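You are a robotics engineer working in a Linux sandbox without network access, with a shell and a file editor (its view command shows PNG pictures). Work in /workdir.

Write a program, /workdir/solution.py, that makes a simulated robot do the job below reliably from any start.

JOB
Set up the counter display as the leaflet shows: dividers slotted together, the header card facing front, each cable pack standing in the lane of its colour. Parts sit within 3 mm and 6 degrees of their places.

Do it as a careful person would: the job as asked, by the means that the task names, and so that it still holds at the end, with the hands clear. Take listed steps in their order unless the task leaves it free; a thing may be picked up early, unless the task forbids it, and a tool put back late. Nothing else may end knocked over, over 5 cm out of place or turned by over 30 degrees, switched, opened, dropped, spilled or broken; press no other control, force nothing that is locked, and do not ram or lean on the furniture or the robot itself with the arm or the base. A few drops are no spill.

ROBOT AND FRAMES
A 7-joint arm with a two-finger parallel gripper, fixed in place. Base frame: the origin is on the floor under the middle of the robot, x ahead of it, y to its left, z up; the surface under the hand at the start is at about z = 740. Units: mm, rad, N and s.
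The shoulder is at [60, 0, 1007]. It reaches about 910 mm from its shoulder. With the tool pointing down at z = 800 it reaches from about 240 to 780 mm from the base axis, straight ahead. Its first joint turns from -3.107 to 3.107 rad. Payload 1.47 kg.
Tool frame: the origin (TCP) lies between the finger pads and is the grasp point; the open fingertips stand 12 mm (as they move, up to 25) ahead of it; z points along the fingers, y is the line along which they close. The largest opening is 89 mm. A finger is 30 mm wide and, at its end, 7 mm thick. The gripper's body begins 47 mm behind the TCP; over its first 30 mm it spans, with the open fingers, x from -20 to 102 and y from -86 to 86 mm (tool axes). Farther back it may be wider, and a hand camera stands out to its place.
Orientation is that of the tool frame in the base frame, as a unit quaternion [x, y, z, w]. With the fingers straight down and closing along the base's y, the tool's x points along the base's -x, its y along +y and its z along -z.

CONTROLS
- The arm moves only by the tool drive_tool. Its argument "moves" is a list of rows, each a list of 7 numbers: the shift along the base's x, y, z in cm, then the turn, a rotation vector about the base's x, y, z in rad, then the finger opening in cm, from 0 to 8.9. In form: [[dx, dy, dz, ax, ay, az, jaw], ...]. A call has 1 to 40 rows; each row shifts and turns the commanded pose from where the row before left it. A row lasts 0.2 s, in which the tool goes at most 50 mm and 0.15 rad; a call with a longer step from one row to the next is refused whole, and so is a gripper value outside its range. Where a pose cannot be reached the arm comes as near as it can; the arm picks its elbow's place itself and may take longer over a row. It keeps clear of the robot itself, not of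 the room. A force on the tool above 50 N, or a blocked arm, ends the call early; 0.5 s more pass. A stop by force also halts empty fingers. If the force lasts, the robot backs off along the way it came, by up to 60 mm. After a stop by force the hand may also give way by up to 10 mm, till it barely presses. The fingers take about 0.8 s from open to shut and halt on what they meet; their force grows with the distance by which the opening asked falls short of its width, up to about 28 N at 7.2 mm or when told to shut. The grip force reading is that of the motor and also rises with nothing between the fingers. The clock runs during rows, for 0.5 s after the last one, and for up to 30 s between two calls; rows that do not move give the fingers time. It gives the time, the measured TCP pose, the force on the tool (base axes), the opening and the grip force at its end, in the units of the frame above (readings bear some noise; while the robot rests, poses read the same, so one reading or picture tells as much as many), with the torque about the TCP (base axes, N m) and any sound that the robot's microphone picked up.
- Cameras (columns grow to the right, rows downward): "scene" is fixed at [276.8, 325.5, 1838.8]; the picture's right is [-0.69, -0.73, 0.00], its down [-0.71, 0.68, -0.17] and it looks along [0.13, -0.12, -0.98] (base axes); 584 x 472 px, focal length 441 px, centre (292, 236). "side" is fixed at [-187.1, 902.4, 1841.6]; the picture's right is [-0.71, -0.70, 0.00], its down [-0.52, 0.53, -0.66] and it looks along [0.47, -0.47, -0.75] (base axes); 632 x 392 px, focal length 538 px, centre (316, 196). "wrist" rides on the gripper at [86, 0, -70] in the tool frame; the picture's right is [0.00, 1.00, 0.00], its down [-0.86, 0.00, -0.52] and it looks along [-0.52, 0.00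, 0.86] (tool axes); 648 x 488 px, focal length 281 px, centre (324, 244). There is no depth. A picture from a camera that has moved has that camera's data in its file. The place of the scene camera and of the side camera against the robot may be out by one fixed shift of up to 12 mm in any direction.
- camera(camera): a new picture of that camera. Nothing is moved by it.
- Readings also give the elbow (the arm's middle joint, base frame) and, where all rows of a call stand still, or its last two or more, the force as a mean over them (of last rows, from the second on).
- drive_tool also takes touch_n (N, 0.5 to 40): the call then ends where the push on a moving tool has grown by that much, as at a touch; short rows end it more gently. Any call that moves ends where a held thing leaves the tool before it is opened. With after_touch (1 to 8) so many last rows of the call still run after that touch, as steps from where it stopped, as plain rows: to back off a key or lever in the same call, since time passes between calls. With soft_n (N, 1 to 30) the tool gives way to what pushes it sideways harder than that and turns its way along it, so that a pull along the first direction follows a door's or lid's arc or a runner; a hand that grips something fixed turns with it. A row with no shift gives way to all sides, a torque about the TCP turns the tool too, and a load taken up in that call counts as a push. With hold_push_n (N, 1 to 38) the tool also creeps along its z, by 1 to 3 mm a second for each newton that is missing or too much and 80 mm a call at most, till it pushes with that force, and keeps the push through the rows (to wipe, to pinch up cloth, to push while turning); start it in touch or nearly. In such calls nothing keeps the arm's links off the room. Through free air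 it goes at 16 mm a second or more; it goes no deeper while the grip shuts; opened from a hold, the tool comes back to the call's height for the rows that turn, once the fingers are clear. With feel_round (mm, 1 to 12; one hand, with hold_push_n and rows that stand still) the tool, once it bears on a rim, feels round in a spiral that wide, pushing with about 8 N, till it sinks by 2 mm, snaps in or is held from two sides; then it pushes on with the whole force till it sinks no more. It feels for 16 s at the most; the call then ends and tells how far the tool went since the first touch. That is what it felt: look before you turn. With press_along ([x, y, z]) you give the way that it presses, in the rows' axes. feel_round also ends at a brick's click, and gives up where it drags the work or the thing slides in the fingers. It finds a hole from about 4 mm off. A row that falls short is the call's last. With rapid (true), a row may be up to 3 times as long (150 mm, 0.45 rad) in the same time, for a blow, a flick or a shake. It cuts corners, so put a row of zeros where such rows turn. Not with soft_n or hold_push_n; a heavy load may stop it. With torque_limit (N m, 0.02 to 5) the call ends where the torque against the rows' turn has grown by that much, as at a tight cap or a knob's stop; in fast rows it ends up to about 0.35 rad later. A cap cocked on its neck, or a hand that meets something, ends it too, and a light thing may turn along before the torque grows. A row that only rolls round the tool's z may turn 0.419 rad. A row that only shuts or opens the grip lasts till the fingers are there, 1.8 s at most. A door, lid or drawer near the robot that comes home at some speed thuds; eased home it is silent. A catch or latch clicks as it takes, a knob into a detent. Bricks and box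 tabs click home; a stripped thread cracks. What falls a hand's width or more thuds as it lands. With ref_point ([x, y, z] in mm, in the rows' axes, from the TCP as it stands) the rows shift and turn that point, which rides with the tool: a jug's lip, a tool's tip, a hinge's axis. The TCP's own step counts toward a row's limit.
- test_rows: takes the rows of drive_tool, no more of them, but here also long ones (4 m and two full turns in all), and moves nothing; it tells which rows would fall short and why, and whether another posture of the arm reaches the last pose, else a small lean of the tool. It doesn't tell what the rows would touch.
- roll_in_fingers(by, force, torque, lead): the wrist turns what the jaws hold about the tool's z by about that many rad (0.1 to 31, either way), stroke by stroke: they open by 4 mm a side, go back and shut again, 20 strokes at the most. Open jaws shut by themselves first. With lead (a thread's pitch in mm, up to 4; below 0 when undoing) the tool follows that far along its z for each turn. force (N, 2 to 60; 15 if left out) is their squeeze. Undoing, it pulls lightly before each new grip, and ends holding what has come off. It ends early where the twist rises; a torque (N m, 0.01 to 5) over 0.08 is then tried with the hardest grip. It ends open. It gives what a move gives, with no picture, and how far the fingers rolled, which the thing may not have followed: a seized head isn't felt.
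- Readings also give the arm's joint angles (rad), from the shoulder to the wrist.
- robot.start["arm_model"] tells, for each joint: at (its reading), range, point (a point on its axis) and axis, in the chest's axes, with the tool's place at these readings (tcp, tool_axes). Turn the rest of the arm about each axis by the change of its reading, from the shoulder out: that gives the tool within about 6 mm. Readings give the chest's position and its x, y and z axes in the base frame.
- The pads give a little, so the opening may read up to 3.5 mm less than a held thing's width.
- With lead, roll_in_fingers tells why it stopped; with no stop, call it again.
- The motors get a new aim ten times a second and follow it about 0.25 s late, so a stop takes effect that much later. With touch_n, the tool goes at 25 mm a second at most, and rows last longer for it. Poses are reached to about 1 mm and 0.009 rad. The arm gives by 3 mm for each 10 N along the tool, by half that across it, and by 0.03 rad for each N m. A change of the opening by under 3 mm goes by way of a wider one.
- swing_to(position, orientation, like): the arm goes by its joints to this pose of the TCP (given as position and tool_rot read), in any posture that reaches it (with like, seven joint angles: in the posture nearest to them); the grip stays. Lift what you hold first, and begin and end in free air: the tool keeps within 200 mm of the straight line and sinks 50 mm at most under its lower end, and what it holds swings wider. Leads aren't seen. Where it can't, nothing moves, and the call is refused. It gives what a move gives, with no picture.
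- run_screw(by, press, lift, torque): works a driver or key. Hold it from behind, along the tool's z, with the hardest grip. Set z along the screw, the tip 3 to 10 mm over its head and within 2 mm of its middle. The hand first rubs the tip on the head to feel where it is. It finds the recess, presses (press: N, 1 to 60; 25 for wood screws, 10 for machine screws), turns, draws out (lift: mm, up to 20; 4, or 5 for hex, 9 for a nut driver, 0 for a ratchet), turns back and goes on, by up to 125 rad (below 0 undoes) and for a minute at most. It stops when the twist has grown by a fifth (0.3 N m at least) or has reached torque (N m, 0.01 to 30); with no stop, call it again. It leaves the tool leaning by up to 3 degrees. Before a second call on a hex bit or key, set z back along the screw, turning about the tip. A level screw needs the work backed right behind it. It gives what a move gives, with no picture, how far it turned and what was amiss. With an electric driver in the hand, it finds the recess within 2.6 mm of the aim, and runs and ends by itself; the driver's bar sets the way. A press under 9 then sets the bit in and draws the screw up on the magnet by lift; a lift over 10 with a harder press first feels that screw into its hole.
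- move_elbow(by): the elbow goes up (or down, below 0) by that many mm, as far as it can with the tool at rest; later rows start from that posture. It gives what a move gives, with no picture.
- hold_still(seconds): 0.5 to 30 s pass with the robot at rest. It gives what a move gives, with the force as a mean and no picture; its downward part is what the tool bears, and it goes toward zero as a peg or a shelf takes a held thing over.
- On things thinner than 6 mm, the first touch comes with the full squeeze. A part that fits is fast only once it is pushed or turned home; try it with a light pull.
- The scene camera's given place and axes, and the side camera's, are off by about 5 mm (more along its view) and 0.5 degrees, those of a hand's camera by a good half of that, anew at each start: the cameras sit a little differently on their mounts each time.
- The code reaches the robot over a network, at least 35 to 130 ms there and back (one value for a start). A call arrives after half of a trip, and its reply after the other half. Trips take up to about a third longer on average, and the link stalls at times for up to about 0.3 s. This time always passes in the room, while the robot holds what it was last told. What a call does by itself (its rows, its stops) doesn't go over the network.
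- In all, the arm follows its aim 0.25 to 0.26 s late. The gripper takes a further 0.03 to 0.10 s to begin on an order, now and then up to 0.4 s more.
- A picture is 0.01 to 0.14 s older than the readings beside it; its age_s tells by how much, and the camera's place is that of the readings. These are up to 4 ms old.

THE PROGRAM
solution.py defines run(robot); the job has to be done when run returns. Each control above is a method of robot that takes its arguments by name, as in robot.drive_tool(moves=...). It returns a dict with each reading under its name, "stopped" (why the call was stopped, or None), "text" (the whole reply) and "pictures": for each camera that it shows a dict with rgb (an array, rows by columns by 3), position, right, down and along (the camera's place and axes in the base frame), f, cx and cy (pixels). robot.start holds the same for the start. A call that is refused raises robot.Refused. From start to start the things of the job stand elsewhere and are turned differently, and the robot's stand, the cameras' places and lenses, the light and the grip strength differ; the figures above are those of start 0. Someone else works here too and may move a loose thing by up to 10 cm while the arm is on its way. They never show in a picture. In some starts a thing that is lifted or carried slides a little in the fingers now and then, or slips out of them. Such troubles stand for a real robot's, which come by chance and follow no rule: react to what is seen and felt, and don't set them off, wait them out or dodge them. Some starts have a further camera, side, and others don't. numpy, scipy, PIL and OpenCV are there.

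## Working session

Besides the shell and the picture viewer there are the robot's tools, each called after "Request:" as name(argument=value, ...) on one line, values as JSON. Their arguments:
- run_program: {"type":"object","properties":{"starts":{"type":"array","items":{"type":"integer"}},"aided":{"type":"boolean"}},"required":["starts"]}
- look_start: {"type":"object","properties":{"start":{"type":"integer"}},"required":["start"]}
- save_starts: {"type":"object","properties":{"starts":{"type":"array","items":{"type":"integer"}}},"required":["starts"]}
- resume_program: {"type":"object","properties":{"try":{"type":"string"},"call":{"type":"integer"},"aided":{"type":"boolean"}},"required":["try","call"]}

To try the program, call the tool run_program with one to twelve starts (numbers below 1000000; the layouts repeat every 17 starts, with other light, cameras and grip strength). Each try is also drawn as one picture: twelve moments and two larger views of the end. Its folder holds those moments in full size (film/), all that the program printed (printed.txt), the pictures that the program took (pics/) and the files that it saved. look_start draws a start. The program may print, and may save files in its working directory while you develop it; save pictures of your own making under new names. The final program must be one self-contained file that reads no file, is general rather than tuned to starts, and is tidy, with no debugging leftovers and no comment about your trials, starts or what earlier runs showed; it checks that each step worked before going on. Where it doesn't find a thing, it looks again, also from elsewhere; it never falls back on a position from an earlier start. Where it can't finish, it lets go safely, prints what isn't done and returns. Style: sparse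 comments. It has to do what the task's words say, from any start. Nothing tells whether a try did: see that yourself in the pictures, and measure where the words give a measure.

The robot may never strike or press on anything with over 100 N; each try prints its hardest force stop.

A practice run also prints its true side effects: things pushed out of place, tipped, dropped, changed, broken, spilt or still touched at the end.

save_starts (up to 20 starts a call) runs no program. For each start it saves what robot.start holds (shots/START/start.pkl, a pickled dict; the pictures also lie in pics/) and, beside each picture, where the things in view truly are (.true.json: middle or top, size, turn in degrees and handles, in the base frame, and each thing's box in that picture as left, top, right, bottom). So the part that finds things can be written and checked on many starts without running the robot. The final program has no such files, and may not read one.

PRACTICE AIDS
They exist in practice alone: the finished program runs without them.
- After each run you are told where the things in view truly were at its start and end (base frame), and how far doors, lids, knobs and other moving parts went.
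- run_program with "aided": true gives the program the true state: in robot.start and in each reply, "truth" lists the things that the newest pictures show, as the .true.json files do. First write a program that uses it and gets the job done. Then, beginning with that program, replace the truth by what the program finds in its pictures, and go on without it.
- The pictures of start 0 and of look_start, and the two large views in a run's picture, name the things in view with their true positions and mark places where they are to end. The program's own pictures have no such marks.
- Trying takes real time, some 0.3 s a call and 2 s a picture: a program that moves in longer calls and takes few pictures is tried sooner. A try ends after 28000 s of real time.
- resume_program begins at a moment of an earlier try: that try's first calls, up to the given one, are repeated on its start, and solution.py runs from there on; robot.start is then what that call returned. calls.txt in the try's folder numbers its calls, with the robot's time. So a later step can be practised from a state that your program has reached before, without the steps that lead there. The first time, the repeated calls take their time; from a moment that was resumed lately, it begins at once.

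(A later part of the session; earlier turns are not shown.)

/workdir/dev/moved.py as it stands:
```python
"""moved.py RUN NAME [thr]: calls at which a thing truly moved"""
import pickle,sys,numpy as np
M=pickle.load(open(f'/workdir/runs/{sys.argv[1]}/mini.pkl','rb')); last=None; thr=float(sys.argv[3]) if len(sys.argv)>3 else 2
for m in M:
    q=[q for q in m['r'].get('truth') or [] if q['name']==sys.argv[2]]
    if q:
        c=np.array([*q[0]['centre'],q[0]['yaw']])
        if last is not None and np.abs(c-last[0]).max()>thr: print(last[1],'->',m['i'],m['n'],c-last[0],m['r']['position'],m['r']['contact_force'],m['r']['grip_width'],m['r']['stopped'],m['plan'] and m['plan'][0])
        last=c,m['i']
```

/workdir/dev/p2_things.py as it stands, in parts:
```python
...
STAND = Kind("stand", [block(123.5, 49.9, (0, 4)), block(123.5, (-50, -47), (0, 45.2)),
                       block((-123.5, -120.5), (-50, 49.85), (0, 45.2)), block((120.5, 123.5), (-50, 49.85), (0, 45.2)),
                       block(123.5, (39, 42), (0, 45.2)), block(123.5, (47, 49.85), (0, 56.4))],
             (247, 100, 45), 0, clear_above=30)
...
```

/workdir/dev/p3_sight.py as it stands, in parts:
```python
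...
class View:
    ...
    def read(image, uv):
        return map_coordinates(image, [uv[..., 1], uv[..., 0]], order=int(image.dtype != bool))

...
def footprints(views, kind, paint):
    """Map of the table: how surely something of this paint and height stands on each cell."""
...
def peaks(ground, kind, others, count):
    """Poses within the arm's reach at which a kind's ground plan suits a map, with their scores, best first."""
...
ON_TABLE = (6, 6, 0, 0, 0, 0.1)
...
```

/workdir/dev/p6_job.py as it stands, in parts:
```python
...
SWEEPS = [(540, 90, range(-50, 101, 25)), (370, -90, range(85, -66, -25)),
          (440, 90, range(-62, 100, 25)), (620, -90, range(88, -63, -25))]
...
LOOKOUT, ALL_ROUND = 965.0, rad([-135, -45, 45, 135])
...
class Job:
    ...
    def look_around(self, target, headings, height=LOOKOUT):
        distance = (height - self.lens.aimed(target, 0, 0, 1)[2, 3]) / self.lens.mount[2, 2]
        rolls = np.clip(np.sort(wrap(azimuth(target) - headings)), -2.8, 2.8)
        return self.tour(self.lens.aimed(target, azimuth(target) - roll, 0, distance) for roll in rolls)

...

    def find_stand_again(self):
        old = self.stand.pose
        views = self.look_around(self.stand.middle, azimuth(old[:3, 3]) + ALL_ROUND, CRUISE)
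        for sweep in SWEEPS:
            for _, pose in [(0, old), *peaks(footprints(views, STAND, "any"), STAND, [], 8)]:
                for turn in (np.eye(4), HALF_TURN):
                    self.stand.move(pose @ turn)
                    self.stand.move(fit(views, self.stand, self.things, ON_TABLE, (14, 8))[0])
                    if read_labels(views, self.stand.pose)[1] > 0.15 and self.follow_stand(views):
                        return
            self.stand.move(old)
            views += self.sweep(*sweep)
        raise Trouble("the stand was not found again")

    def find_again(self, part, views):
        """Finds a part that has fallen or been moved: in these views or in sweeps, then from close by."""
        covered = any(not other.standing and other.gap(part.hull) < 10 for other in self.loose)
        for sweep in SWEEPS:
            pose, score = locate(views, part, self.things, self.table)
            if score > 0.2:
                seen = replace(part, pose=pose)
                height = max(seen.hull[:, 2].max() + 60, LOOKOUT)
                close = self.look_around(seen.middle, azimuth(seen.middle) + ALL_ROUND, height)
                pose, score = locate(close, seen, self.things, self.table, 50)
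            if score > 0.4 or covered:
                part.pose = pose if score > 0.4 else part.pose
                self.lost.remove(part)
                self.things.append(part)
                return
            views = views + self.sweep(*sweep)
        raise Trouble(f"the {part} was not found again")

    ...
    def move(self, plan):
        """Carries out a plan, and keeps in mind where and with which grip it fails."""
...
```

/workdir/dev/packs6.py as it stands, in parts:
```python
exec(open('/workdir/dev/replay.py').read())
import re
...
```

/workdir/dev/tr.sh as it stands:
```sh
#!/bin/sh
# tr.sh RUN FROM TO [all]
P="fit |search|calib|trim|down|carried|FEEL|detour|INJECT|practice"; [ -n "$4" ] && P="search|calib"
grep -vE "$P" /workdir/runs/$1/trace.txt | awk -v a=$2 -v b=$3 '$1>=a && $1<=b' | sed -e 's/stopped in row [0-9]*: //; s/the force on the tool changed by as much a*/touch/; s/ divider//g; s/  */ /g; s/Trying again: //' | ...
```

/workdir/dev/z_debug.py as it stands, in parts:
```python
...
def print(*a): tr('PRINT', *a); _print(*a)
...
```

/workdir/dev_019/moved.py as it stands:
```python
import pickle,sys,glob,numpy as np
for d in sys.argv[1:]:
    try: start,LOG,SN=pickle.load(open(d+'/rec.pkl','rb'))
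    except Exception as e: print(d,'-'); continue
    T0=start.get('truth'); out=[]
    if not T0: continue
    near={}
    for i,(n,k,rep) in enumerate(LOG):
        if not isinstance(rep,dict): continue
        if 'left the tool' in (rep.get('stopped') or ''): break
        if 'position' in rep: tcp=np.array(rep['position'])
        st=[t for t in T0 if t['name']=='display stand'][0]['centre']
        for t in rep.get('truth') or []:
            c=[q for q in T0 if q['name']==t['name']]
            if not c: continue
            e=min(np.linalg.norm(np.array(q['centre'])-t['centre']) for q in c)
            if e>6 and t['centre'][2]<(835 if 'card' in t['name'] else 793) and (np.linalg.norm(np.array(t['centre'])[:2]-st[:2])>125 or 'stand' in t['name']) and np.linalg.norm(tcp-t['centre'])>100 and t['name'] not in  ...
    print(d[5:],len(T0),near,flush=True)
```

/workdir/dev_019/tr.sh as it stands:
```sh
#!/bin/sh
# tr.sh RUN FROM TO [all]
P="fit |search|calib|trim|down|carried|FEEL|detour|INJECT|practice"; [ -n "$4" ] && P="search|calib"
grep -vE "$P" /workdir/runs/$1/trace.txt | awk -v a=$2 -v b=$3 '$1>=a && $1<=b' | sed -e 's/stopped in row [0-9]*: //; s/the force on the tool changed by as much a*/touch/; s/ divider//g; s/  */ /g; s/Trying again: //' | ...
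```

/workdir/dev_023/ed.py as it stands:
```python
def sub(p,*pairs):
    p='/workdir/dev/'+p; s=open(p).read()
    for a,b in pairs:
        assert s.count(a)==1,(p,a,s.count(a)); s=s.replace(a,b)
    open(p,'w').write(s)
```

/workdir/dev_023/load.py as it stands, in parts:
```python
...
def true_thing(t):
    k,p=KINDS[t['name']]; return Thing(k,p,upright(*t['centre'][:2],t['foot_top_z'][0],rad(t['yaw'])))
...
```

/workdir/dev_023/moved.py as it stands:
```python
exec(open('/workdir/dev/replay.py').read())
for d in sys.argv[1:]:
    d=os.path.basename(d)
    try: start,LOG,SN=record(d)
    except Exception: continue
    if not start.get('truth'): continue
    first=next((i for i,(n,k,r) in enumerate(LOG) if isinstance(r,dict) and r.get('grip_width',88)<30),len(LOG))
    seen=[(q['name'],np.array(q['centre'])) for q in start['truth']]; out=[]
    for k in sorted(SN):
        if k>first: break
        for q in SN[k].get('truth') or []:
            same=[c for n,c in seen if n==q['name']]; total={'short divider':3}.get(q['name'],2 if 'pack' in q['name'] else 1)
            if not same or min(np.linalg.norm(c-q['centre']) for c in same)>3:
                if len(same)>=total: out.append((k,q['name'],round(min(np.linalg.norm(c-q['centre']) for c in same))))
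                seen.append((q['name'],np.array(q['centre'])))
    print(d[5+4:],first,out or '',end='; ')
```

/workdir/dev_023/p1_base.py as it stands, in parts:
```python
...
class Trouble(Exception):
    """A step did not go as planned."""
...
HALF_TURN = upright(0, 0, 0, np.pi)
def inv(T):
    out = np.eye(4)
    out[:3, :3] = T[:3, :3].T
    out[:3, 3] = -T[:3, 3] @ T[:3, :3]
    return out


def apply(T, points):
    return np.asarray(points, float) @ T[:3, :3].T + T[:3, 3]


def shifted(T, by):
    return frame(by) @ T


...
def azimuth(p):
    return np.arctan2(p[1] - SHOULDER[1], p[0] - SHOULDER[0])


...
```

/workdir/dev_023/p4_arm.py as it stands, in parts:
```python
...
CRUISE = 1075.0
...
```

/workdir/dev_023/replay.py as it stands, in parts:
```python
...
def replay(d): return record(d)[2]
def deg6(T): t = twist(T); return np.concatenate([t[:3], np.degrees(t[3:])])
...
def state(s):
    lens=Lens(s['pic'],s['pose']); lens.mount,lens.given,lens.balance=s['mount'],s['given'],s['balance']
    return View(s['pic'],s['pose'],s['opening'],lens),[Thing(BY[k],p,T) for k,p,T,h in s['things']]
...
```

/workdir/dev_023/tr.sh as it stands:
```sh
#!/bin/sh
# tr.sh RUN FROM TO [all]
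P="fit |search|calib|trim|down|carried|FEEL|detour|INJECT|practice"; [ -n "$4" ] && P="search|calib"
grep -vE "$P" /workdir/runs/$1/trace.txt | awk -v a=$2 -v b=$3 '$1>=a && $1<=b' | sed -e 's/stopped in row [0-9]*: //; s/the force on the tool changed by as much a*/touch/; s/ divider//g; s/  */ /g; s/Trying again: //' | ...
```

Request:
run_program(starts=[177,178,179,180,181,182,183,184,185,186,187,188], aided=true)

```text
start 177: the program ran to its end; ended at 326 s after 213 calls; force stops 0; side effects: none; picture: runs/025_start177/film.png
truly, at the start (base frame, mm): display stand middle [452.0, 158.0, 769.0], turned -65.0 degrees; long divider middle [510.0, 430.0, 770.0], turned -90.0 degrees; short divider middle [460.0, 490.0, 770.0], turned -90.0 degrees; short divider middle [460.0, 370.0, 770.0], turned -90.0 degrees; short divider middle [560.0, 430.0, 770.0], turned -90.0 degrees; header card middle [579.0, -150.0, 831.0], turned -90.0 degrees; red cable pack middle [520.0, -164.0, 791.0], turned -105.0 degrees; red cable pack middle [318.0, -162.0, 791.0], turned -97.0 degrees; yellow cable pack middle [379.0, -75.0, 791.0], turned -11.0 degrees; yellow cable pack middle [530.0, -304.0, 791.0], turned -76.0 degrees; blue cable pack middle [304.0, -289.0, 791.0], turned 36.0 degrees; blue cable pack middle [516.0, -67.0, 791.0], turned -80.0 degrees; orange cable pack middle [430.0, -197.0, 791.0], turned -39.0 degrees; orange cable pack middle [289.0, -80.0, 791.0], turned -85.0 degrees
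truly, at the end (base frame, mm): display stand middle [453.0, 158.0, 769.0], turned -65.0 degrees; long divider middle [449.0, 156.0, 770.0], turned 115.0 degrees; short divider middle [449.0, 156.0, 770.0], turned -155.0 degrees; short divider middle [474.0, 103.0, 770.0], turned -155.0 degrees; short divider middle [423.0, 211.0, 770.0], turned -155.0 degrees; header card middle [579.0, -150.0, 831.0], turned -90.0 degrees; red cable pack middle [520.0, -164.0, 791.0], turned -105.0 degrees; red cable pack middle [318.0, -162.0, 791.0], turned -97.0 degrees; yellow cable pack middle [379.0, -75.0, 791.0], turned -11.0 degrees; yellow cable pack middle [530.0, -304.0, 791.0], turned -76.0 degrees; blue cable pack middle [304.0, -289.0, 791.0], turned 36.0 degrees; blue cable pack middle [516.0, -67.0, 791.0], turned -80.0 degrees; orange cable pack middle [430.0, -197.0, 791.0], turned -39.0 degrees; orange cable pack middle [289.0, -80.0, 791.0], turned -85.0 degrees; leaflet middle [799.0, 280.0, 873.0], turned -76.0 degrees
The display is set up.

start 178: the program ran to its end; ended at 800 s after 490 calls; force stops 0; side effects: none; picture: runs/025_start178/film.png
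truly, at the start (base frame, mm): display stand middle [412.0, 135.0, 769.0], turned 168.0 degrees; long divider middle [510.0, 430.0, 770.0], turned -90.0 degrees; short divider middle [460.0, 490.0, 770.0], turned -90.0 degrees; short divider middle [460.0, 370.0, 770.0], turned -90.0 degrees; short divider middle [560.0, 430.0, 770.0], turned -90.0 degrees; header card middle [579.0, -150.0, 831.0], turned -90.0 degrees; red cable pack middle [394.0, -106.0, 791.0], turned -63.0 degrees; red cable pack middle [334.0, -184.0, 791.0], turned -118.0 degrees; yellow cable pack middle [325.0, 14.0, 791.0], turned -71.0 degrees; yellow cable pack middle [452.0, -226.0, 791.0], turned -58.0 degrees; blue cable pack middle [396.0, -311.0, 791.0], turned 76.0 degrees; blue cable pack middle [432.0, -30.0, 791.0], turned -128.0 degrees; orange cable pack middle [506.0, -104.0, 791.0], turned -85.0 degrees; orange cable pack middle [298.0, -52.0, 791.0], turned 171.0 degrees; leaflet middle [766.0, 279.0, 873.0], turned -92.0 degrees
truly, at the end (base frame, mm): display stand middle [413.0, 134.0, 769.0], turned 168.0 degrees; long divider middle [413.0, 138.0, 770.0], turned -12.0 degrees; short divider middle [472.0, 126.0, 770.0], turned 78.0 degrees; short divider middle [413.0, 138.0, 770.0], turned -102.0 degrees; short divider middle [354.0, 150.0, 770.0], turned -101.0 degrees; header card middle [579.0, -150.0, 831.0], turned -90.0 degrees; red cable pack middle [394.0, -106.0, 791.0], turned -63.0 degrees; red cable pack middle [334.0, -184.0, 791.0], turned -118.0 degrees; yellow cable pack middle [325.0, 14.0, 791.0], turned -71.0 degrees; yellow cable pack middle [452.0, -226.0, 791.0], turned -58.0 degrees; blue cable pack middle [396.0, -311.0, 791.0],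 turned 76.0 degrees; blue cable pack middle [432.0, -30.0, 791.0], turned -128.0 degrees; orange cable pack middle [506.0, -104.0, 791.0], turned -85.0 degrees; orange cable pack middle [298.0, -52.0, 791.0], turned 171.0 degrees
Trying again: the part slipped out.
Trying again: the part slipped out.
The display is set up.

start 179: the program ran to its end; ended at 401 s after 287 calls; force stops 0; side effects: none; picture: runs/025_start179/film.png
truly, at the start (base frame, mm): display stand middle [503.0, 93.0, 769.0], turned -46.0 degrees; long divider middle [510.0, 380.0, 770.0], turned -90.0 degrees; short divider middle [460.0, 440.0, 770.0], turned -90.0 degrees; short divider middle [460.0, 320.0, 770.0], turned -90.0 degrees; short divider middle [560.0, 380.0, 770.0], turned -90.0 degrees; header card middle [579.0, -200.0, 831.0], turned -90.0 degrees; red cable pack middle [485.0, -165.0, 791.0], turned 7.0 degrees; red cable pack middle [380.0, -159.0, 791.0], turned -80.0 degrees; yellow cable pack middle [418.0, -79.0, 791.0], turned -57.0 degrees; yellow cable pack middle [526.0, -345.0, 791.0], turned -77.0 degrees; blue cable pack middle [283.0, -230.0, 791.0], turned 100.0 degrees; blue cable pack middle [519.0, -79.0, 791.0], turned 125.0 degrees; orange cable pack middle [515.0, -262.0, 791.0], turned -91.0 degrees; orange cable pack middle [304.0, -107.0, 791.0], turned -70.0 degrees
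truly, at the end (base frame, mm): display stand middle [507.0, 94.0, 769.0], turned -46.0 degrees; long divider middle [505.0, 91.0, 770.0], turned 134.0 degrees; short divider middle [463.0, 134.0, 770.0], turned -136.0 degrees; short divider middle [505.0, 91.0, 770.0], turned -136.0 degrees; short divider middle [546.0, 48.0, 770.0], turned -136.0 degrees; header card middle [579.0, -200.0, 831.0], turned -90.0 degrees; red cable pack middle [485.0, -165.0, 791.0], turned 7.0 degrees; red cable pack middle [380.0, -159.0, 791.0], turned -80.0 degrees; yellow cable pack middle [418.0, -79.0, 791.0], turned -57.0 degrees; yellow cable pack middle [526.0, -345.0, 791.0], turned -77.0 degrees; blue cable pack middle [283.0, -230.0, 791.0], turned 100.0 degrees; blue cable pack middle [519.0, -79.0, 791.0], turned 125.0 degrees; orange cable pack middle [515.0, -262.0, 791.0], turned -91.0 degrees; orange cable pack middle [304.0, -107.0, 791.0], turned -70.0 degrees; leaflet middle [810.0, 217.0, 873.0], turned -71.0 degrees
The display is set up.

start 180: the program ran to its end; ended at 441 s after 282 calls; force stops 0; side effects: none; picture: runs/025_start180/film.png
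truly, at the start (base frame, mm): display stand middle [310.0, 370.0, 769.0], turned -145.0 degrees; long divider middle [127.0, 665.0, 770.0], turned -45.0 degrees; short divider middle [50.0, 672.0, 770.0], turned -45.0 degrees; short divider middle [134.0, 587.0, 770.0], turned -45.0 degrees; short divider middle [163.0, 700.0, 770.0], turned -45.0 degrees; header card middle [586.0, 303.0, 831.0], turned -45.0 degrees; red cable pack middle [500.0, 279.0, 791.0], turned -43.0 degrees; red cable pack middle [420.0, 73.0, 791.0], turned -73.0 degrees; yellow cable pack middle [355.0, 227.0, 791.0], turned -74.0 degrees; yellow cable pack middle [575.0, 111.0, 791.0], turned -54.0 degrees; blue cable pack middle [542.0, 31.0, 791.0], turned -139.0 degrees; blue cable pack middle [410.0, 284.0, 791.0], turned -28.0 degrees; orange cable pack middle [550.0, 196.0, 791.0], turned -96.0 degrees; orange cable pack middle [437.0, 191.0, 791.0], turned -38.0 degrees; leaflet middle [411.0, 706.0, 873.0], turned -57.0 degrees
truly, at the end (base frame, mm): display stand middle [311.0, 369.0, 769.0], turned -145.0 degrees; long divider middle [308.0, 372.0, 770.0], turned -145.0 degrees; short divider middle [357.0, 406.0, 770.0], turned -55.0 degrees; short divider middle [308.0, 372.0, 770.0], turned -55.0 degrees; short divider middle [259.0, 338.0, 770.0], turned -55.0 degrees; header card middle [586.0, 303.0, 831.0], turned -45.0 degrees; red cable pack middle [500.0, 279.0, 791.0], turned -43.0 degrees; red cable pack middle [420.0, 73.0, 791.0], turned -73.0 degrees; yellow cable pack middle [355.0, 227.0, 791.0], turned -74.0 degrees; yellow cable pack middle [575.0, 111.0, 791.0], turned -54.0 degrees; blue cable pack middle [542.0, 31.0, 791.0], turned -139.0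 degrees; blue cable pack middle [410.0, 284.0, 791.0], turned -28.0 degrees; orange cable pack middle [550.0, 196.0, 791.0], turned -96.0 degrees; orange cable pack middle [437.0, 191.0, 791.0], turned -38.0 degrees; leaflet middle [411.0, 706.0, 873.0], turned -57.0 degrees
Trying again: the part slipped out.
The display is set up.

start 181: the program ran to its end; ended at 378 s after 262 calls; force stops 0; side effects: none; picture: runs/025_start181/film.png
truly, at the start (base frame, mm): display stand middle [542.0, 288.0, 769.0], turned -118.0 degrees; long divider middle [610.0, 580.0, 770.0], turned -90.0 degrees; short divider middle [560.0, 640.0, 770.0], turned -90.0 degrees; short divider middle [560.0, 520.0, 770.0], turned -90.0 degrees; short divider middle [660.0, 580.0, 770.0], turned -90.0 degrees; header card middle [679.0, 0.0, 831.0], turned -90.0 degrees; red cable pack middle [554.0, 36.0, 791.0], turned -101.0 degrees; red cable pack middle [483.0, -54.0, 791.0], turned -83.0 degrees; yellow cable pack middle [472.0, 103.0, 791.0], turned -77.0 degrees; yellow cable pack middle [554.0, -108.0, 791.0], turned -96.0 degrees; blue cable pack middle [456.0, -122.0, 791.0], turned -73.0 degrees; blue cable pack middle [558.0, 99.0, 791.0], turned 6.0 degrees; orange cable pack middle [620.0, 39.0, 791.0], turned -85.0 degrees; orange cable pack middle [497.0, 21.0, 791.0], turned -76.0 degrees
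truly, at the end (base frame, mm): display stand middle [541.0, 287.0, 769.0], turned -117.0 degrees; long divider middle [538.0, 289.0, 770.0], turned -118.0 degrees; short divider middle [537.0, 289.0, 770.0], turned 153.0 degrees; short divider middle [565.0, 342.0, 770.0], turned 153.0 degrees; short divider middle [510.0, 235.0, 770.0], turned 153.0 degrees; header card middle [679.0, 0.0, 831.0], turned -90.0 degrees; red cable pack middle [554.0, 36.0, 791.0], turned -101.0 degrees; red cable pack middle [483.0, -54.0, 791.0], turned -83.0 degrees; yellow cable pack middle [472.0, 103.0, 791.0], turned -77.0 degrees; yellow cable pack middle [554.0, -108.0, 791.0], turned -96.0 degrees; blue cable pack middle [456.0, -122.0, 791.0], turned -73.0 degrees; blue cable pack middle [558.0, 99.0, 791.0], turned 6.0 degrees; orange cable pack middle [620.0, 39.0, 791.0], turned -85.0 degrees; orange cable pack middle [497.0, 21.0, 791.0], turned -76.0 degrees; leaflet middle [923.0, 373.0, 873.0], turned -90.0 degrees
The display is set up.

start 182: the program ran to its end; ended at 403 s after 264 calls; force stops 0; side effects: none; picture: runs/025_start182/film.png
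truly, at the start (base frame, mm): display stand middle [219.0, 534.0, 769.0], turned -143.0 degrees; long divider middle [127.0, 735.0, 770.0], turned -45.0 degrees; short divider middle [50.0, 742.0, 770.0], turned -45.0 degrees; short divider middle [134.0, 658.0, 770.0], turned -45.0 degrees; short divider middle [163.0, 771.0, 770.0], turned -45.0 degrees; header card middle [586.0, 374.0, 831.0], turned -45.0 degrees; red cable pack middle [330.0, 272.0, 791.0], turned -24.0 degrees; red cable pack middle [432.0, 275.0, 791.0], turned -40.0 degrees; yellow cable pack middle [353.0, 424.0, 791.0], turned -23.0 degrees; yellow cable pack middle [546.0, 118.0, 791.0], turned -47.0 degrees; blue cable pack middle [455.0, 119.0, 791.0], turned -31.0 degrees; blue cable pack middle [417.0, 357.0, 791.0], turned -28.0 degrees; orange cable pack middle [539.0, 254.0, 791.0], turned -18.0 degrees; orange cable pack middle [365.0, 194.0, 791.0], turned -50.0 degrees
truly, at the end (base frame, mm): display stand middle [220.0, 536.0, 769.0], turned -144.0 degrees; long divider middle [218.0, 538.0, 770.0], turned -144.0 degrees; short divider middle [218.0, 539.0, 770.0], turned -53.0 degrees; short divider middle [169.0, 503.0, 770.0], turned -54.0 degrees; short divider middle [266.0, 574.0, 770.0], turned -54.0 degrees; header card middle [586.0, 374.0, 831.0], turned -45.0 degrees; red cable pack middle [330.0, 272.0, 791.0], turned -24.0 degrees; red cable pack middle [432.0, 275.0, 791.0], turned -40.0 degrees; yellow cable pack middle [353.0, 424.0, 791.0], turned -23.0 degrees; yellow cable pack middle [546.0, 118.0, 791.0], turned -47.0 degrees; blue cable pack middle [455.0, 119.0, 791.0], turned -31.0 degrees; blue cable pack middle [417.0, 357.0, 791.0], turned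 -28.0 degrees; orange cable pack middle [539.0, 254.0, 791.0], turned -18.0 degrees; orange cable pack middle [365.0, 194.0, 791.0], turned -50.0 degrees; leaflet middle [425.0, 791.0, 873.0], turned -32.0 degrees
Trying again: the part slipped out.
The display is set up.

start 183: the program ran to its end; ended at 422 s after 265 calls; force stops 0; side effects: none; picture: runs/025_start183/film.png
truly, at the start (base frame, mm): display stand middle [432.0, 202.0, 769.0], turned 68.0 degrees; long divider middle [510.0, 480.0, 770.0], turned -90.0 degrees; short divider middle [460.0, 540.0, 770.0], turned -90.0 degrees; short divider middle [460.0, 420.0, 770.0], turned -90.0 degrees; short divider middle [560.0, 480.0, 770.0], turned -90.0 degrees; header card middle [579.0, -100.0, 831.0], turned -90.0 degrees; red cable pack middle [433.0, -97.0, 791.0], turned -110.0 degrees; red cable pack middle [344.0, -124.0, 791.0], turned -97.0 degrees; yellow cable pack middle [385.0, 1.0, 791.0], turned -89.0 degrees; yellow cable pack middle [504.0, -265.0, 791.0], turned -59.0 degrees; blue cable pack middle [327.0, -224.0, 791.0], turned -50.0 degrees; blue cable pack middle [445.0, 10.0, 791.0], turned 21.0 degrees; orange cable pack middle [518.0, -126.0, 791.0], turned -95.0 degrees; orange cable pack middle [290.0, -53.0, 791.0], turned -75.0 degrees; leaflet middle [790.0, 353.0, 873.0], turned -100.0 degrees
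truly, at the end (base frame, mm): display stand middle [432.0, 203.0, 769.0], turned 68.0 degrees; long divider middle [435.0, 202.0, 770.0], turned -112.0 degrees; short divider middle [457.0, 257.0, 770.0], turned 158.0 degrees; short divider middle [435.0, 202.0, 770.0], turned 158.0 degrees; short divider middle [414.0, 146.0, 770.0], turned 158.0 degrees; header card middle [579.0, -100.0, 831.0], turned -90.0 degrees; red cable pack middle [433.0, -97.0, 791.0], turned -110.0 degrees; red cable pack middle [344.0, -124.0, 791.0], turned -97.0 degrees; yellow cable pack middle [385.0, 1.0, 791.0], turned -89.0 degrees; yellow cable pack middle [504.0, -265.0, 791.0], turned -59.0 degrees; blue cable pack middle [327.0, -224.0, 791.0], turned -50.0 degrees; blue cable pack middle [445.0, 10.0, 791.0], turned 21.0 degrees; orange cable pack middle [518.0, -126.0, 791.0], turned -95.0 degrees; orange cable pack middle [290.0, -53.0, 791.0], turned -75.0 degrees; leaflet middle [790.0, 353.0, 873.0], turned -100.0 degrees
Trying again: the part slipped out.
The display is set up.

start 184: the program ran to its end; ended at 1393 s after 902 calls; force stops 0; side effects: none; picture: runs/025_start184/film.png
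truly, at the start (base frame, mm): display stand middle [485.0, 250.0, 769.0], turned -86.0 degrees; long divider middle [510.0, 530.0, 770.0], turned -90.0 degrees; short divider middle [460.0, 590.0, 770.0], turned -90.0 degrees; short divider middle [460.0, 470.0, 770.0], turned -90.0 degrees; short divider middle [560.0, 530.0, 770.0], turned -90.0 degrees; header card middle [579.0, -50.0, 831.0], turned -90.0 degrees; red cable pack middle [527.0, 15.0, 791.0], turned -101.0 degrees; red cable pack middle [380.0, -75.0, 791.0], turned -75.0 degrees; yellow cable pack middle [335.0, 42.0, 791.0], turned -121.0 degrees; yellow cable pack middle [404.0, -187.0, 791.0], turned -58.0 degrees; blue cable pack middle [293.0, -158.0, 791.0], turned -56.0 degrees; blue cable pack middle [443.0, 67.0, 791.0], turned -161.0 degrees; orange cable pack middle [451.0, -95.0, 791.0], turned -93.0 degrees; orange cable pack middle [316.0, -30.0, 791.0], turned -87.0 degrees
truly, at the end (base frame, mm): display stand middle [411.0, 258.0, 769.0], turned -86.0 degrees; long divider middle [439.0, 293.0, 797.0], turned -176.0 degrees; short divider middle [460.0, 590.0, 770.0], turned -90.0 degrees; short divider middle [460.0, 470.0, 770.0], turned -90.0 degrees; short divider middle [560.0, 530.0, 770.0], turned -90.0 degrees; header card middle [580.0, -49.0, 831.0], turned -90.0 degrees; red cable pack middle [527.0, 15.0, 791.0], turned -101.0 degrees; red cable pack middle [380.0, -75.0, 791.0], turned -75.0 degrees; yellow cable pack middle [335.0, 42.0, 791.0], turned -121.0 degrees; yellow cable pack middle [404.0, -187.0, 791.0], turned -58.0 degrees; blue cable pack middle [293.0, -158.0, 791.0], turned -56.0 degrees; blue cable pack middle [443.0, 67.0, 791.0],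 turned -161.0 degrees; orange cable pack middle [451.0, -95.0, 791.0], turned -93.0 degrees; orange cable pack middle [316.0, -30.0, 791.0], turned -87.0 degrees
Trying again: the part slipped out.
Trying again: the arm did not get there (stopped in row 10: the arm was blocked (forearm on something outside); the commanded pose is now the measured one).
Trying again: the stand was not found again.
Trying again: the stand was not found again.
Trying again: the stand was not found again.
Trying again: the stand was not found again.
Trying again: the stand was not found again.
Trying again: the stand was not found again.
Trying again: the stand was not found again.
Trying again: the stand was not found again.
CUT OFF

start 185: the program ran to its end; ended at 605 s after 367 calls; force stops 0; side effects: none; picture: runs/025_start185/film.png
truly, at the start (base frame, mm): display stand middle [275.0, 475.0, 769.0], turned -75.0 degrees; long divider middle [127.0, 735.0, 770.0], turned -45.0 degrees; short divider middle [50.0, 742.0, 770.0], turned -45.0 degrees; short divider middle [134.0, 658.0, 770.0], turned -45.0 degrees; short divider middle [163.0, 771.0, 770.0], turned -45.0 degrees; header card middle [586.0, 374.0, 831.0], turned -45.0 degrees; red cable pack middle [467.0, 267.0, 791.0], turned -36.0 degrees; red cable pack middle [430.0, 159.0, 791.0], turned -36.0 degrees; yellow cable pack middle [371.0, 299.0, 791.0], turned -39.0 degrees; yellow cable pack middle [554.0, 242.0, 791.0], turned -102.0 degrees; blue cable pack middle [533.0, 85.0, 791.0], turned -62.0 degrees; blue cable pack middle [400.0, 354.0, 791.0], turned -44.0 degrees; orange cable pack middle [507.0, 358.0, 791.0], turned 140.0 degrees; orange cable pack middle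 [359.0, 190.0, 791.0], turned -49.0 degrees
truly, at the end (base frame, mm): display stand middle [275.0, 474.0, 769.0], turned -75.0 degrees; long divider middle [271.0, 473.0, 770.0], turned 105.0 degrees; short divider middle [271.0, 473.0, 770.0], turned -165.0 degrees; short divider middle [287.0, 415.0, 770.0], turned -165.0 degrees; short divider middle [256.0, 531.0, 770.0], turned -166.0 degrees; header card middle [586.0, 374.0, 831.0], turned -45.0 degrees; red cable pack middle [467.0, 267.0, 791.0], turned -36.0 degrees; red cable pack middle [430.0, 159.0, 791.0], turned -36.0 degrees; yellow cable pack middle [371.0, 299.0, 791.0], turned -39.0 degrees; yellow cable pack middle [554.0, 242.0, 791.0], turned -102.0 degrees; blue cable pack middle [533.0, 85.0, 791.0], turned -62.0 degrees; blue cable pack middle [400.0, 354.0, 791.0], turned -44.0 degrees; orange cable pack middle [507.0, 358.0, 791.0], turned 140.0 degrees; orange cable pack middle [359.0, 190.0, 791.0], turned -49.0 degrees; leaflet middle [432.0, 793.0, 873.0], turned -52.0 degrees
Trying again: the part slipped out.
Trying again: the part slipped out.
The display is set up.

start 186: the program ran to its end; ended at 1311 s after 774 calls; force stops 0; side effects: none; picture: runs/025_start186/film.png
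truly, at the start (base frame, mm): display stand middle [321.0, 513.0, 769.0], turned -56.0 degrees; long divider middle [127.0, 735.0, 770.0], turned -45.0 degrees; short divider middle [50.0, 742.0, 770.0], turned -45.0 degrees; short divider middle [134.0, 658.0, 770.0], turned -45.0 degrees; short divider middle [163.0, 771.0, 770.0], turned -45.0 degrees; header card middle [586.0, 374.0, 831.0], turned -45.0 degrees; red cable pack middle [541.0, 316.0, 791.0], turned -43.0 degrees; red cable pack middle [406.0, 254.0, 791.0], turned 162.0 degrees; yellow cable pack middle [279.0, 288.0, 791.0], turned -58.0 degrees; yellow cable pack middle [573.0, 176.0, 791.0], turned -49.0 degrees; blue cable pack middle [520.0, 108.0, 791.0], turned -34.0 degrees; blue cable pack middle [425.0, 359.0, 791.0], turned -158.0 degrees; orange cable pack middle [608.0, 264.0, 791.0], turned 89.0 degrees; orange cable pack middle [334.0, 212.0, 791.0], turned -51.0 degrees; leaflet middle [378.0, 735.0, 873.0], turned -46.0 degrees
truly, at the end (base frame, mm): display stand middle [322.0, 512.0, 769.0], turned -55.0 degrees; long divider middle [319.0, 509.0, 770.0], turned -55.0 degrees; short divider middle [353.0, 461.0, 770.0], turned -145.0 degrees; short divider middle [284.0, 559.0, 770.0], turned -145.0 degrees; short divider middle [318.0, 509.0, 770.0], turned -145.0 degrees; header card middle [586.0, 374.0, 831.0], turned -45.0 degrees; red cable pack middle [541.0, 316.0, 791.0], turned -43.0 degrees; red cable pack middle [406.0, 254.0, 791.0], turned 162.0 degrees; yellow cable pack middle [279.0, 288.0, 791.0], turned -58.0 degrees; yellow cable pack middle [573.0, 176.0, 791.0], turned -49.0 degrees; blue cable pack middle [520.0, 108.0, 791.0], turned -34.0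 degrees; blue cable pack middle [425.0, 359.0, 791.0], turned -158.0 degrees; orange cable pack middle [608.0, 264.0, 791.0], turned 89.0 degrees; orange cable pack middle [334.0, 212.0, 791.0], turned -51.0 degrees; leaflet middle [378.0, 735.0, 873.0], turned -46.0 degrees
Trying again: the part slipped out.
Trying again: the part slipped out.
Trying again: the hand met something near the short divider.
Trying again: the part slipped out.
Trying again: the hand met something near the short divider.
The display is set up.

start 187: the program ran to its end; ended at 337 s after 235 calls; force stops 0; side effects: none; picture: runs/025_start187/film.png
truly, at the start (base frame, mm): display stand middle [491.0, 271.0, 769.0], turned -85.0 degrees; long divider middle [510.0, 580.0, 770.0], turned -90.0 degrees; short divider middle [460.0, 640.0, 770.0], turned -90.0 degrees; short divider middle [460.0, 520.0, 770.0], turned -90.0 degrees; short divider middle [560.0, 580.0, 770.0], turned -90.0 degrees; header card middle [579.0, 0.0, 831.0], turned -90.0 degrees; red cable pack middle [317.0, 21.0, 791.0], turned -164.0 degrees; red cable pack middle [353.0, -83.0, 791.0], turned -96.0 degrees; yellow cable pack middle [404.0, 91.0, 791.0], turned -85.0 degrees; yellow cable pack middle [511.0, -160.0, 791.0], turned -63.0 degrees; blue cable pack middle [429.0, -54.0, 791.0], turned -71.0 degrees; blue cable pack middle [330.0, 174.0, 791.0], turned -80.0 degrees; orange cable pack middle [511.0, 29.0, 791.0], turned -105.0 degrees; orange cable pack middle [283.0, 94.0, 791.0], turned -98.0 degrees
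truly, at the end (base frame, mm): display stand middle [493.0, 268.0, 769.0], turned -84.0 degrees; long divider middle [489.0, 267.0, 770.0], turned -84.0 degrees; short divider middle [489.0, 268.0, 770.0], turned -174.0 degrees; short divider middle [495.0, 208.0, 770.0], turned -174.0 degrees; short divider middle [483.0, 327.0, 770.0], turned -174.0 degrees; header card middle [579.0, 0.0, 831.0], turned -90.0 degrees; red cable pack middle [317.0, 21.0, 791.0], turned -164.0 degrees; red cable pack middle [353.0, -83.0, 791.0], turned -96.0 degrees; yellow cable pack middle [404.0, 91.0, 791.0], turned -85.0 degrees; yellow cable pack middle [511.0, -160.0, 791.0], turned -63.0 degrees; blue cable pack middle [429.0, -54.0, 791.0], turned -71.0 degrees; blue cable pack middle [330.0, 174.0, 791.0], turned -80.0 degrees; orange cable pack middle [511.0, 29.0, 791.0], turned -105.0 degrees; orange cable pack middle [283.0, 94.0, 791.0], turned -98.0 degrees; leaflet middle [833.0, 437.0, 873.0], turned -82.0 degrees
The display is set up.

start 188: the program ran to its end; ended at 610 s after 377 calls; force stops 0; side effects: none; picture: runs/025_start188/film.png
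truly, at the start (base frame, mm): display stand middle [416.0, 181.0, 769.0], turned -112.0 degrees; long divider middle [510.0, 480.0, 770.0], turned -90.0 degrees; short divider middle [460.0, 540.0, 770.0], turned -90.0 degrees; short divider middle [460.0, 420.0, 770.0], turned -90.0 degrees; short divider middle [560.0, 480.0, 770.0], turned -90.0 degrees; header card middle [579.0, -100.0, 831.0], turned -90.0 degrees; red cable pack middle [499.0, -78.0, 791.0], turned -85.0 degrees; red cable pack middle [345.0, -191.0, 791.0], turned -87.0 degrees; yellow cable pack middle [384.0, -15.0, 791.0], turned -63.0 degrees; yellow cable pack middle [397.0, -254.0, 791.0], turned -93.0 degrees; blue cable pack middle [290.0, -105.0, 791.0], turned -98.0 degrees; blue cable pack middle [481.0, -2.0, 791.0], turned -75.0 degrees; orange cable pack middle [505.0, -146.0, 791.0], turned -130.0 degrees; orange cable pack middle [292.0, -34.0, 791.0], turned -95.0 degrees
truly, at the end (base frame, mm): display stand middle [418.0, 180.0, 769.0], turned -112.0 degrees; long divider middle [414.0, 182.0, 770.0], turned -112.0 degrees; short divider middle [392.0, 126.0, 770.0], turned 158.0 degrees; short divider middle [436.0, 238.0, 770.0], turned -22.0 degrees; short divider middle [414.0, 182.0, 770.0], turned 158.0 degrees; header card middle [579.0, -100.0, 831.0], turned -90.0 degrees; red cable pack middle [499.0, -78.0, 791.0], turned -85.0 degrees; red cable pack middle [345.0, -191.0, 791.0], turned -87.0 degrees; yellow cable pack middle [384.0, -15.0, 791.0], turned -63.0 degrees; yellow cable pack middle [397.0, -254.0, 791.0], turned -93.0 degrees; blue cable pack middle [290.0, -105.0, 791.0], turned -98.0 degrees; blue cable pack middle [481.0, -2.0, 791.0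], turned -75.0 degrees; orange cable pack middle [505.0, -146.0, 791.0], turned -130.0 degrees; orange cable pack middle [292.0, -34.0, 791.0], turned -95.0 degrees
Trying again: the part slipped out.
The display is set up.
```

```bash
cd /workdir && sh dev/tr.sh 025_start184 44 200 all | head -70; python dev/moved.py 025_start184 "display stand"
```

```text
46 PLAN long | long [510. 530. 770.] tilts 15 15 w 3 to [482. 250. 770.] [0. 0. 1.]
50 fit long 0.96 [0.4 1.1 0. 0.1 0. 0.2]
55 trim [-0.3 0.1 0.2 -0.1 -0. 0.1]
56 held 3.30 [-0.4 0.5 0.1 0. -0.1 -0.3]
56 INJECT 10
59 stop: practice: the held thing left the tool [ 0.7 -0.2 0.6] [520.1 435.6 872.3]
59 PRINT the part slipped out.
61 seated [185.8 -49.7 75.5 0.2 -0.2 -3.2] w 0.10
79 fit stand 0.81 [ 0. -0.2 0. -0. -0. 0.1]
79 LOCATE long 4 0.90 [540.1 502.4 782. ] up [ 0. -79. 62.] TRUE [ 0.9 -0.4 1. ] 52
95 LOCATE long 4 0.92 [540.6 502.3 781.2] up [ 0. 79. 61.] TRUE [ 0.4 -0.3 1.8] 52
95 fit short 0.84 [-0.5 0.9 -0.2 0.3 0. 0.1]
95 fit short 0.85 [-0.4 1. -0.2 0.5 0. 0.8]
95 fit short 0.45 [ 0.3 1.8 -0. 0.1 0. 6.3]
95 LOCATE short 4 0.39 [250. 534.8 760.3] up [13. 56. 82.] TRUE [210. 55.2 9.7] 0
111 LOCATE short 4 0.00 [250.1 540.4 761.8] up [ 8. 45. 89.] TRUE [209.9 49.6 8.2] 0
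111 REVIEW long [540.6 502.3 781.2] up [ 0. 79. 61.] TRUE [ 0.4 -0.3 1.8] 52
111 detour long 1.24
111 PLAN aside rack | long [541. 502. 781.] tilts 72 30 w 3 to [510. 454. 864.] [-1. -0. 0.]
115 stop: the arm was blocked (forearm on something [ 0.4 -0.4 0.2] [590.3 328.2 859.1]
115 PRINT the arm did not get there (the arm was blocked (forearm on something outside); the commanded pose is now the measured one).
131 fit stand 0.76 [ 0.6 0. 0. -0. 0. -0.1]
131 fit short 0.73 [ 0.8 -0.1 -0.1 0.2 0. -0.2]
131 fit long 0.99 [ 0.2 1.4 0.6 -0.2 -0.1 -0.1]
131 fit short 0.60 [-0.4 -0.6 0. 0.2 0. 2. ]
131 REVIEW long [540.2 502.5 782.7] up [ 0. 79. 61.] TRUE [ 0.8 -0.5 0.3] 52
131 detour long 5.11
131 PLAN aside stand | long [540. 502. 783.] tilts 38 90 w 52 to [527. 297. 863.] [-1. 0. 0.]
136 trim [ 0. -0.4 -0.1 -0. -0.4 -0.2]
138 trim [-0.8 -0. 0. -0.2 0.1 0. ]
140 held 51.80 [ 0.1 0.2 4.3 0.2 -0.1 -0. ]
142 fit long 0.98 [ 3.6 4.6 0.8 0. -0.5 1.6]
146 carried 130
151 trim [-0.4 0.2 -0.1 -0.3 0. -0.1]
168 down [ 0.1 -0.2 0.1 0.2 0. 0.1] [-0.3 -0.2 -1. ] [-3. 1. 2.]
169 seated [ 5.4 -0.8 0.6 0.3 -0.1 0.1] w 51.80
187 fit stand 0.04 [-13.3 -1.4 -0. -0. -0. 0.8]
187 fit stand 0.04 [-13.3 -1.4 -0. -0. -0. 0.8]
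200 fit stand 0.03 [-16.3 1.9 -0. -0. -0. 4.8]
200 fit stand 0.04 [11.7 -0.7 -0. -0. -0. -1.2]
200 fit stand 0.20 [ 0.3 -5.7 0. 0. 0. 0.1]
200 fit stand 0.67 [0. 1.7 0. 0. 0. 0.7]
200 fit stand 0.00 [0. 0. 0. 0. 0. 0.]
200 fit stand 0.00 [0. 0. 0. 0. 0. 0.]
200 fit stand 0.06 [13. -4.2 0. 0. 0. -6.4]
200 fit stand 0.03 [-10.8 3.1 0. 0. 0. -5.8]
200 fit stand 0.00 [0. 0. 0. 0. 0. 0.]
200 fit stand 0.00 [0. 0. 0. 0. 0. 0.]
200 fit stand 0.00 [0. 0. 0. 0. 0. 0.]
200 fit stand 0.00 [0. 0. 0. 0. 0. 0.]
200 fit stand 0.00 [0. 0. 0. 0. 0. 0.]
200 fit stand 0.00 [0. 0. 0. 0. 0. 0.]
200 fit stand 0.00 [0. 0. 0. 0. 0. 0.]
200 fit stand 0.00 [ 5.8 5. 0. 0. 0. -4. ]
200 fit stand 0.00 [-7.5 14.3 0. 0. 0. 0.3]
200 fit stand 0.00 [-1.4 -2.4 0. 0. 0. -4. ]
134 -> 135 drive_tool [-74.   8.   0.   0.] [488.4, 395.5, 850.0] [-0.6, -0.1, 0.1] 58.7 None 
```

```bash
cd /workdir && python - <<'EOF'
exec(open('dev/ed.py').read())
s=open('dev/p6_job.py').read(); a=s.index('    def find_stand_again'); b=s.index('    def find_again')
sub('p6_job.py',(s[a:b],'''    def find_stand_again(self):
        def fitted(start):
            stand.move(start)
            stand.move(fit(views, stand, self.things, ON_TABLE, (14, 8))[0])
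            return fit(views, stand, self.things, ON_TABLE, (4, 2))

        stand, old = self.stand, self.stand.pose
        views = self.look_around(stand.middle, azimuth(stand.middle) + ALL_ROUND, CRUISE)
        for sweep in SWEEPS:
            starts = [old] + [pose for _, pose in peaks(footprints(views, STAND, "any"), STAND, [], 8)]
            pose, share = max(map(fitted, starts + [pose @ HALF_TURN for pose in starts]), key=lambda result: result[1])
            stand.move(pose if share > 0.45 else old)
            if share > 0.45:
                return
            views += self.sweep(*sweep)
        raise Trouble("the stand was not found again")

'''))
EOF
cat > /tmp/q.py <<'EOF'
exec(open('/workdir/dev/replay.py').read())
_fit=fit; SH=[]
def fit(*a):
    r=_fit(*a)
    if a[-1]==(4,2): SH.append(round(float(r[1]),2))
    return r
for d,a,b in [('025_start184',188,200),('025_start184',188,215),('024_start175',503,515),('024_start175',487,502),('024_start168',181,193),('024_start166',285,294),('024_start176',306,315),('025_start177',200,213)]:
    SN=replay(d); ks=[k for k in sorted(SN) if a<=k<=b]; V=[state(SN[k])[0] for k in ks]; th=state(SN[ks[0]])[1]; S=[true_thing(t) for k in ks for t in SN[k]['truth'] if 'stand' in t['name']][-1]
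    j=Job.__new__(Job); j.stand=th[0]; j.things=th; th[0].riders=[t for t in th[1:] if t.standing and (abs(apply(inv(th[0].pose),t.middle)[:2])<(120,52)).all()]; j.look_around=lambda *a:V; j.sweep=lambda *a:[]
    th[0].move(shifted(th[0].pose,(30,40,0))); SH.clear(); t0=time.time()
    try: j.find_stand_again()
    except Trouble as e: print(e)
    print(d,len(V),deg6(inv(S.pose)@th[0].pose),sorted(SH)[::-1][:4],round(time.time()-t0))
EOF
python /tmp/q.py; for r in 179 181 187; do echo == $r; sh dev/tr.sh 025_start$r 44 900 | grep -E "PLAN|CATCH|seated|False" | cut -c1-120; done
```

```text
025_start184 4 [ 0.55  0.69  0.    0.    0.   -0.45] [0.66, 0.21, 0.13, 0.03] 7
025_start184 11 [ 0.55  1.06  0.    0.    0.   -0.3 ] [0.67, 0.18, 0.11, 0.04] 9
024_start175 4 [-0.58 -0.24  0.    0.    0.   -0.17] [0.64, 0.01, 0.0, 0.0] 4
024_start175 4 [-0.57 -0.01  0.    0.    0.   -0.11] [0.74, 0.41, 0.02, 0.0] 4
024_start168 4 [0.22 0.13 0.   0.   0.   0.  ] [0.69, 0.28, 0.0, 0.0] 5
024_start166 2 [-0.25 -0.37  0.    0.    0.    0.38] [0.62, 0.45, 0.4, 0.35] 3
024_start176 2 [ 0.3  -0.09  0.    0.    0.    0.03] [0.77, 0.6, 0.39, 0.1] 4
025_start177 2 [-0.08 -0.18  0.    0.    0.    0.34] [0.84, 0.37, 0.1, 0.09] 4
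== 179
46 PLAN long | long [510. 381. 770.] tilts 15 15 w 3 to [500. 90. 770.] [ 0. -0. 1.]
80 seated [ 0.8 -0. -0.6 0. -0.1 0.1] w 2.60
90 PLAN short at -60 mm | short [460. 440. 770.] tilts 10 10 w 3 to [460. 133. 770.] [-0. -0. 1.]
124 CATCH [ 1.2 -0.4 5.8 -0.1 -0.3 0.1] [-1.2 -1.8 6.6] [ 13. -12. -3.]
148 seated [-0.1 0.5 22. -0.1 -0.3 -0.1] w 2.80
151 PLAN short at 0 mm | short [460. 320. 770.] tilts 10 10 w 3 to [502. 91. 770.] [-0. -0. 1.]
181 CATCH [ 1.1 -1.3 5.3 -0.6 -0.4 0. ] [-1.1 -0.7 5.6] [17. -9. 2.]
200 CATCH [ 0.9 -1.5 7.7 -0.2 -0.2 -0. ] [-3.2 -1.3 7.9] [ 8. -7. -5.]
221 seated [-1.5 -0.2 20.9 -0. 0.2 0.1] w 2.90
224 PLAN short at 60 mm | short [559. 380. 770.] tilts 10 10 w 3 to [545. 48. 770.] [-0. -0. 1.]
255 CATCH [ 0.6 -0.1 8. -0.3 0.1 0.2] [-0.4 -1.5 5.3] [-7. -9. 0.]
277 seated [ 0.5 -0.8 22.8 -0.2 -0.1 -0.2] w 2.80
== 181
46 PLAN long | long [610. 580. 770.] tilts 35 35 w 3 to [539. 290. 770.] [ 0. -0. 1.]
84 seated [ 0.4 -0.5 -0.4 -0.4 0.1 -0.3] w 2.70
94 PLAN short at -60 mm | short [560. 520. 770.] tilts 10 10 w 3 to [567. 343. 770.] [0. 0. 1.]
133 seated [-0.6 0.2 21.9 0. -0. -0. ] w 2.70
136 PLAN short at 0 mm | short [561. 641. 770.] tilts 35 35 w 3 to [539. 289. 770.] [0. 0. 1.]
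172 CATCH [ 1.1 0.3 6.3 0.4 -0.1 -0.3] [-0.2 -2.3 9.9] [-1. 15. -7.]
192 seated [ 0.7 -0.8 27.8 -0.2 0. -0.3] w 2.50
195 PLAN short at 60 mm | short [660. 580. 770.] tilts 60 60 w 3 to [509. 237. 770.] [0. 0. 1.]
232 CATCH [ 0.4 0.8 7.2 0.2 -0.6 -0.1] [-1.7 -0.8 9.2] [-14. -26. 0.]
252 seated [-0.6 0.1 25.5 -0.1 0.1 0. ] w 2.90
== 187
46 PLAN long | long [510. 580. 770.] tilts 15 15 w 3 to [487. 270. 770.] [-0. 0. 1.]
86 seated [ 0.1 -0.4 -0.3 -0. -0.1 -0.1] w 2.90
96 PLAN short at 60 mm | short [460. 520. 770.] tilts 10 10 w 3 to [494. 210. 770.] [-0. -0. 1.]
130 seated [ 0.1 -0.9 22. -0.2 -0. 0.1] w 2.70
133 PLAN short at 0 mm | short [460. 640. 770.] tilts 20 20 w 3 to [489. 270. 770.] [-0. -0. 1.]
166 CATCH [ 0.6 0.2 4.8 0.1 -0.2 -0. ] [-2.6 0.2 4.4] [ 4. -11. -2.]
184 seated [ 0. -0.1 23.4 0.2 -0.3 -0. ] w 2.80
187 PLAN short at -60 mm | short [560. 580. 770.] tilts 20 20 w 3 to [483. 327. 770.] [-0. -0. 1.]
225 seated [-0.1 -0.5 23.1 -0. 0.2 0.1] w 2.80
```

```bash
cd /workdir && sh dev/tr.sh 025_start186 44 900 | grep -E "PLAN|CATCH|PRINT|REVIEW|False|DRAG" | cut -c1-120
```

```text
45 PLAN long | long [128. 735. 770.] tilts 20 20 w 3 to [318. 511. 770.] [-0. 0. 1.]
56 PRINT the part slipped out.
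109 REVIEW long [182.5 721.7 780.9] up [ 0. 81. 59.] TRUE [-0.5 0.3 1.1] 53
109 PLAN aside stand | long [183. 722. 781.] tilts 36 90 w 52 to [408. 464. 863.] [-1. 0. -0.]
137 CATCH [-12. -1. -0.3 -0.1 -0. -0.1] [0.1 0.6 3. ] [ 8. -15. 8.]
155 CATCH [-11.8 -0.5 0.1 -0.1 0. -0.3] [ 0. -1.6 4.2] [-1. -5. -1.]
172 CATCH [-11.8 -0. 0.2 -0. 0.2 -0. ] [-1.6 -2.1 7.5] [-15. 21. 4.]
188 CATCH [-11.5 -0.9 -0. -0.1 -0.1 -0.4] [-0.5 -1.9 8. ] [-18. 17. 4.]
207 CATCH [-11.3 0.5 0.1 0.1 -0.2 -0.1] [-0.4 -1.4 8.6] [-20. 18. 3.]
222 CATCH [-11.1 -1.4 0.3 -0.2 -0.4 -0.3] [-0.6 -1.3 9.2] [ 7. 20. 2.]
241 CATCH [-11.4 -0.6 0.2 -0.4 -0.3 0.1] [-0.9 -1.6 7.8] [-9. 24. 4.]
283 REVIEW long [401.1 463.9 862.6] up [-100. 6. 0.] TRUE [0.9 0.1 0.4] 90
283 PLAN long | long [401. 464. 863.] tilts 40 50 w 3 to [319. 512. 770.] [-0. 0. 1.]
332 PLAN short at 60 mm | short [134. 658. 770.] tilts 10 10 w 3 to [351. 463. 770.] [-0. -0. 1.]
347 PRINT the part slipped out.
383 REVIEW short [222.2 643.1 777.8] up [-23. 97. -5.] TRUE [-0.2 -0.1 0.2] 93
383 PLAN aside stand | short [222. 643. 778.] tilts 14 90 w 52 to [359. 539. 785.] [-1. 0. -0.]
417 CATCH [-10.6 0.2 0.6 -0. -0. -0.5] [-0.5 -1.4 6.1] [-10. -10. -5.]
454 REVIEW short [356.5 539.5 785. ] up [-100. 1. -0.] TRUE [ 1.5 -0.5 -0. ] 90
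454 PLAN short at -60 mm | short [356. 539. 785.] tilts 25 65 w 3 to [285. 561. 770.] [-0. -0. 1.]
462 PRINT the hand met something near the short.
478 REVIEW short [356.5 538.4 785.4] up [-100. 1. 0.] TRUE [ 0.5 0.6 -0.4] 90
478 NOPLAN short 2.23
478 PLAN short at 60 mm | short [ 49. 742. 770.] tilts 20 20 w 3 to [352. 462. 770.] [-0. -0. 1.]
489 PRINT the part slipped out.
525 REVIEW short [356.5 538.4 785.4] up [-100. 1. 0.] TRUE [ 0.5 0.6 -0.4] 90
525 NOPLAN short 1.84
525 PLAN short at 60 mm | short [ 55. 738. 770.] tilts 20 20 w 3 to [352. 462. 770.] [0. 0. 1.]
564 PLAN short at -60 mm | short [357. 538. 785.] tilts 25 65 w 3 to [285. 560. 770.] [-0. -0. 1.]
571 PRINT the hand met something near the short.
587 REVIEW short [357.2 538. 785.3] up [-100. 1. 0.] TRUE [ 0.8 -0. -0.3] 90
587 NOPLAN short 2.59
587 PLAN short at 0 mm | short [163. 772. 770.] tilts 35 35 w 3 to [319. 510. 770.] [-0. -0. 1.]
629 PLAN aside rack | short [357. 538. 785.] tilts 1 0 w 3 to [146. 647. 786.] [-1. -0. 0.]
676 REVIEW short [144.5 647.7 785.2] up [-100. -0. -0.] TRUE [ 0.5 0.3 -0.2] 90
676 PLAN aside rack | short [145. 648. 785.] tilts 60 30 w 3 to [ 92. 701. 770.] [0. 0. 1.]
724 PLAN short at -60 mm | short [ 92. 700. 770.] tilts 10 10 w 3 to [285. 560. 770.] [-0. -0. 1.]
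771 PRINT The display is set up.
```

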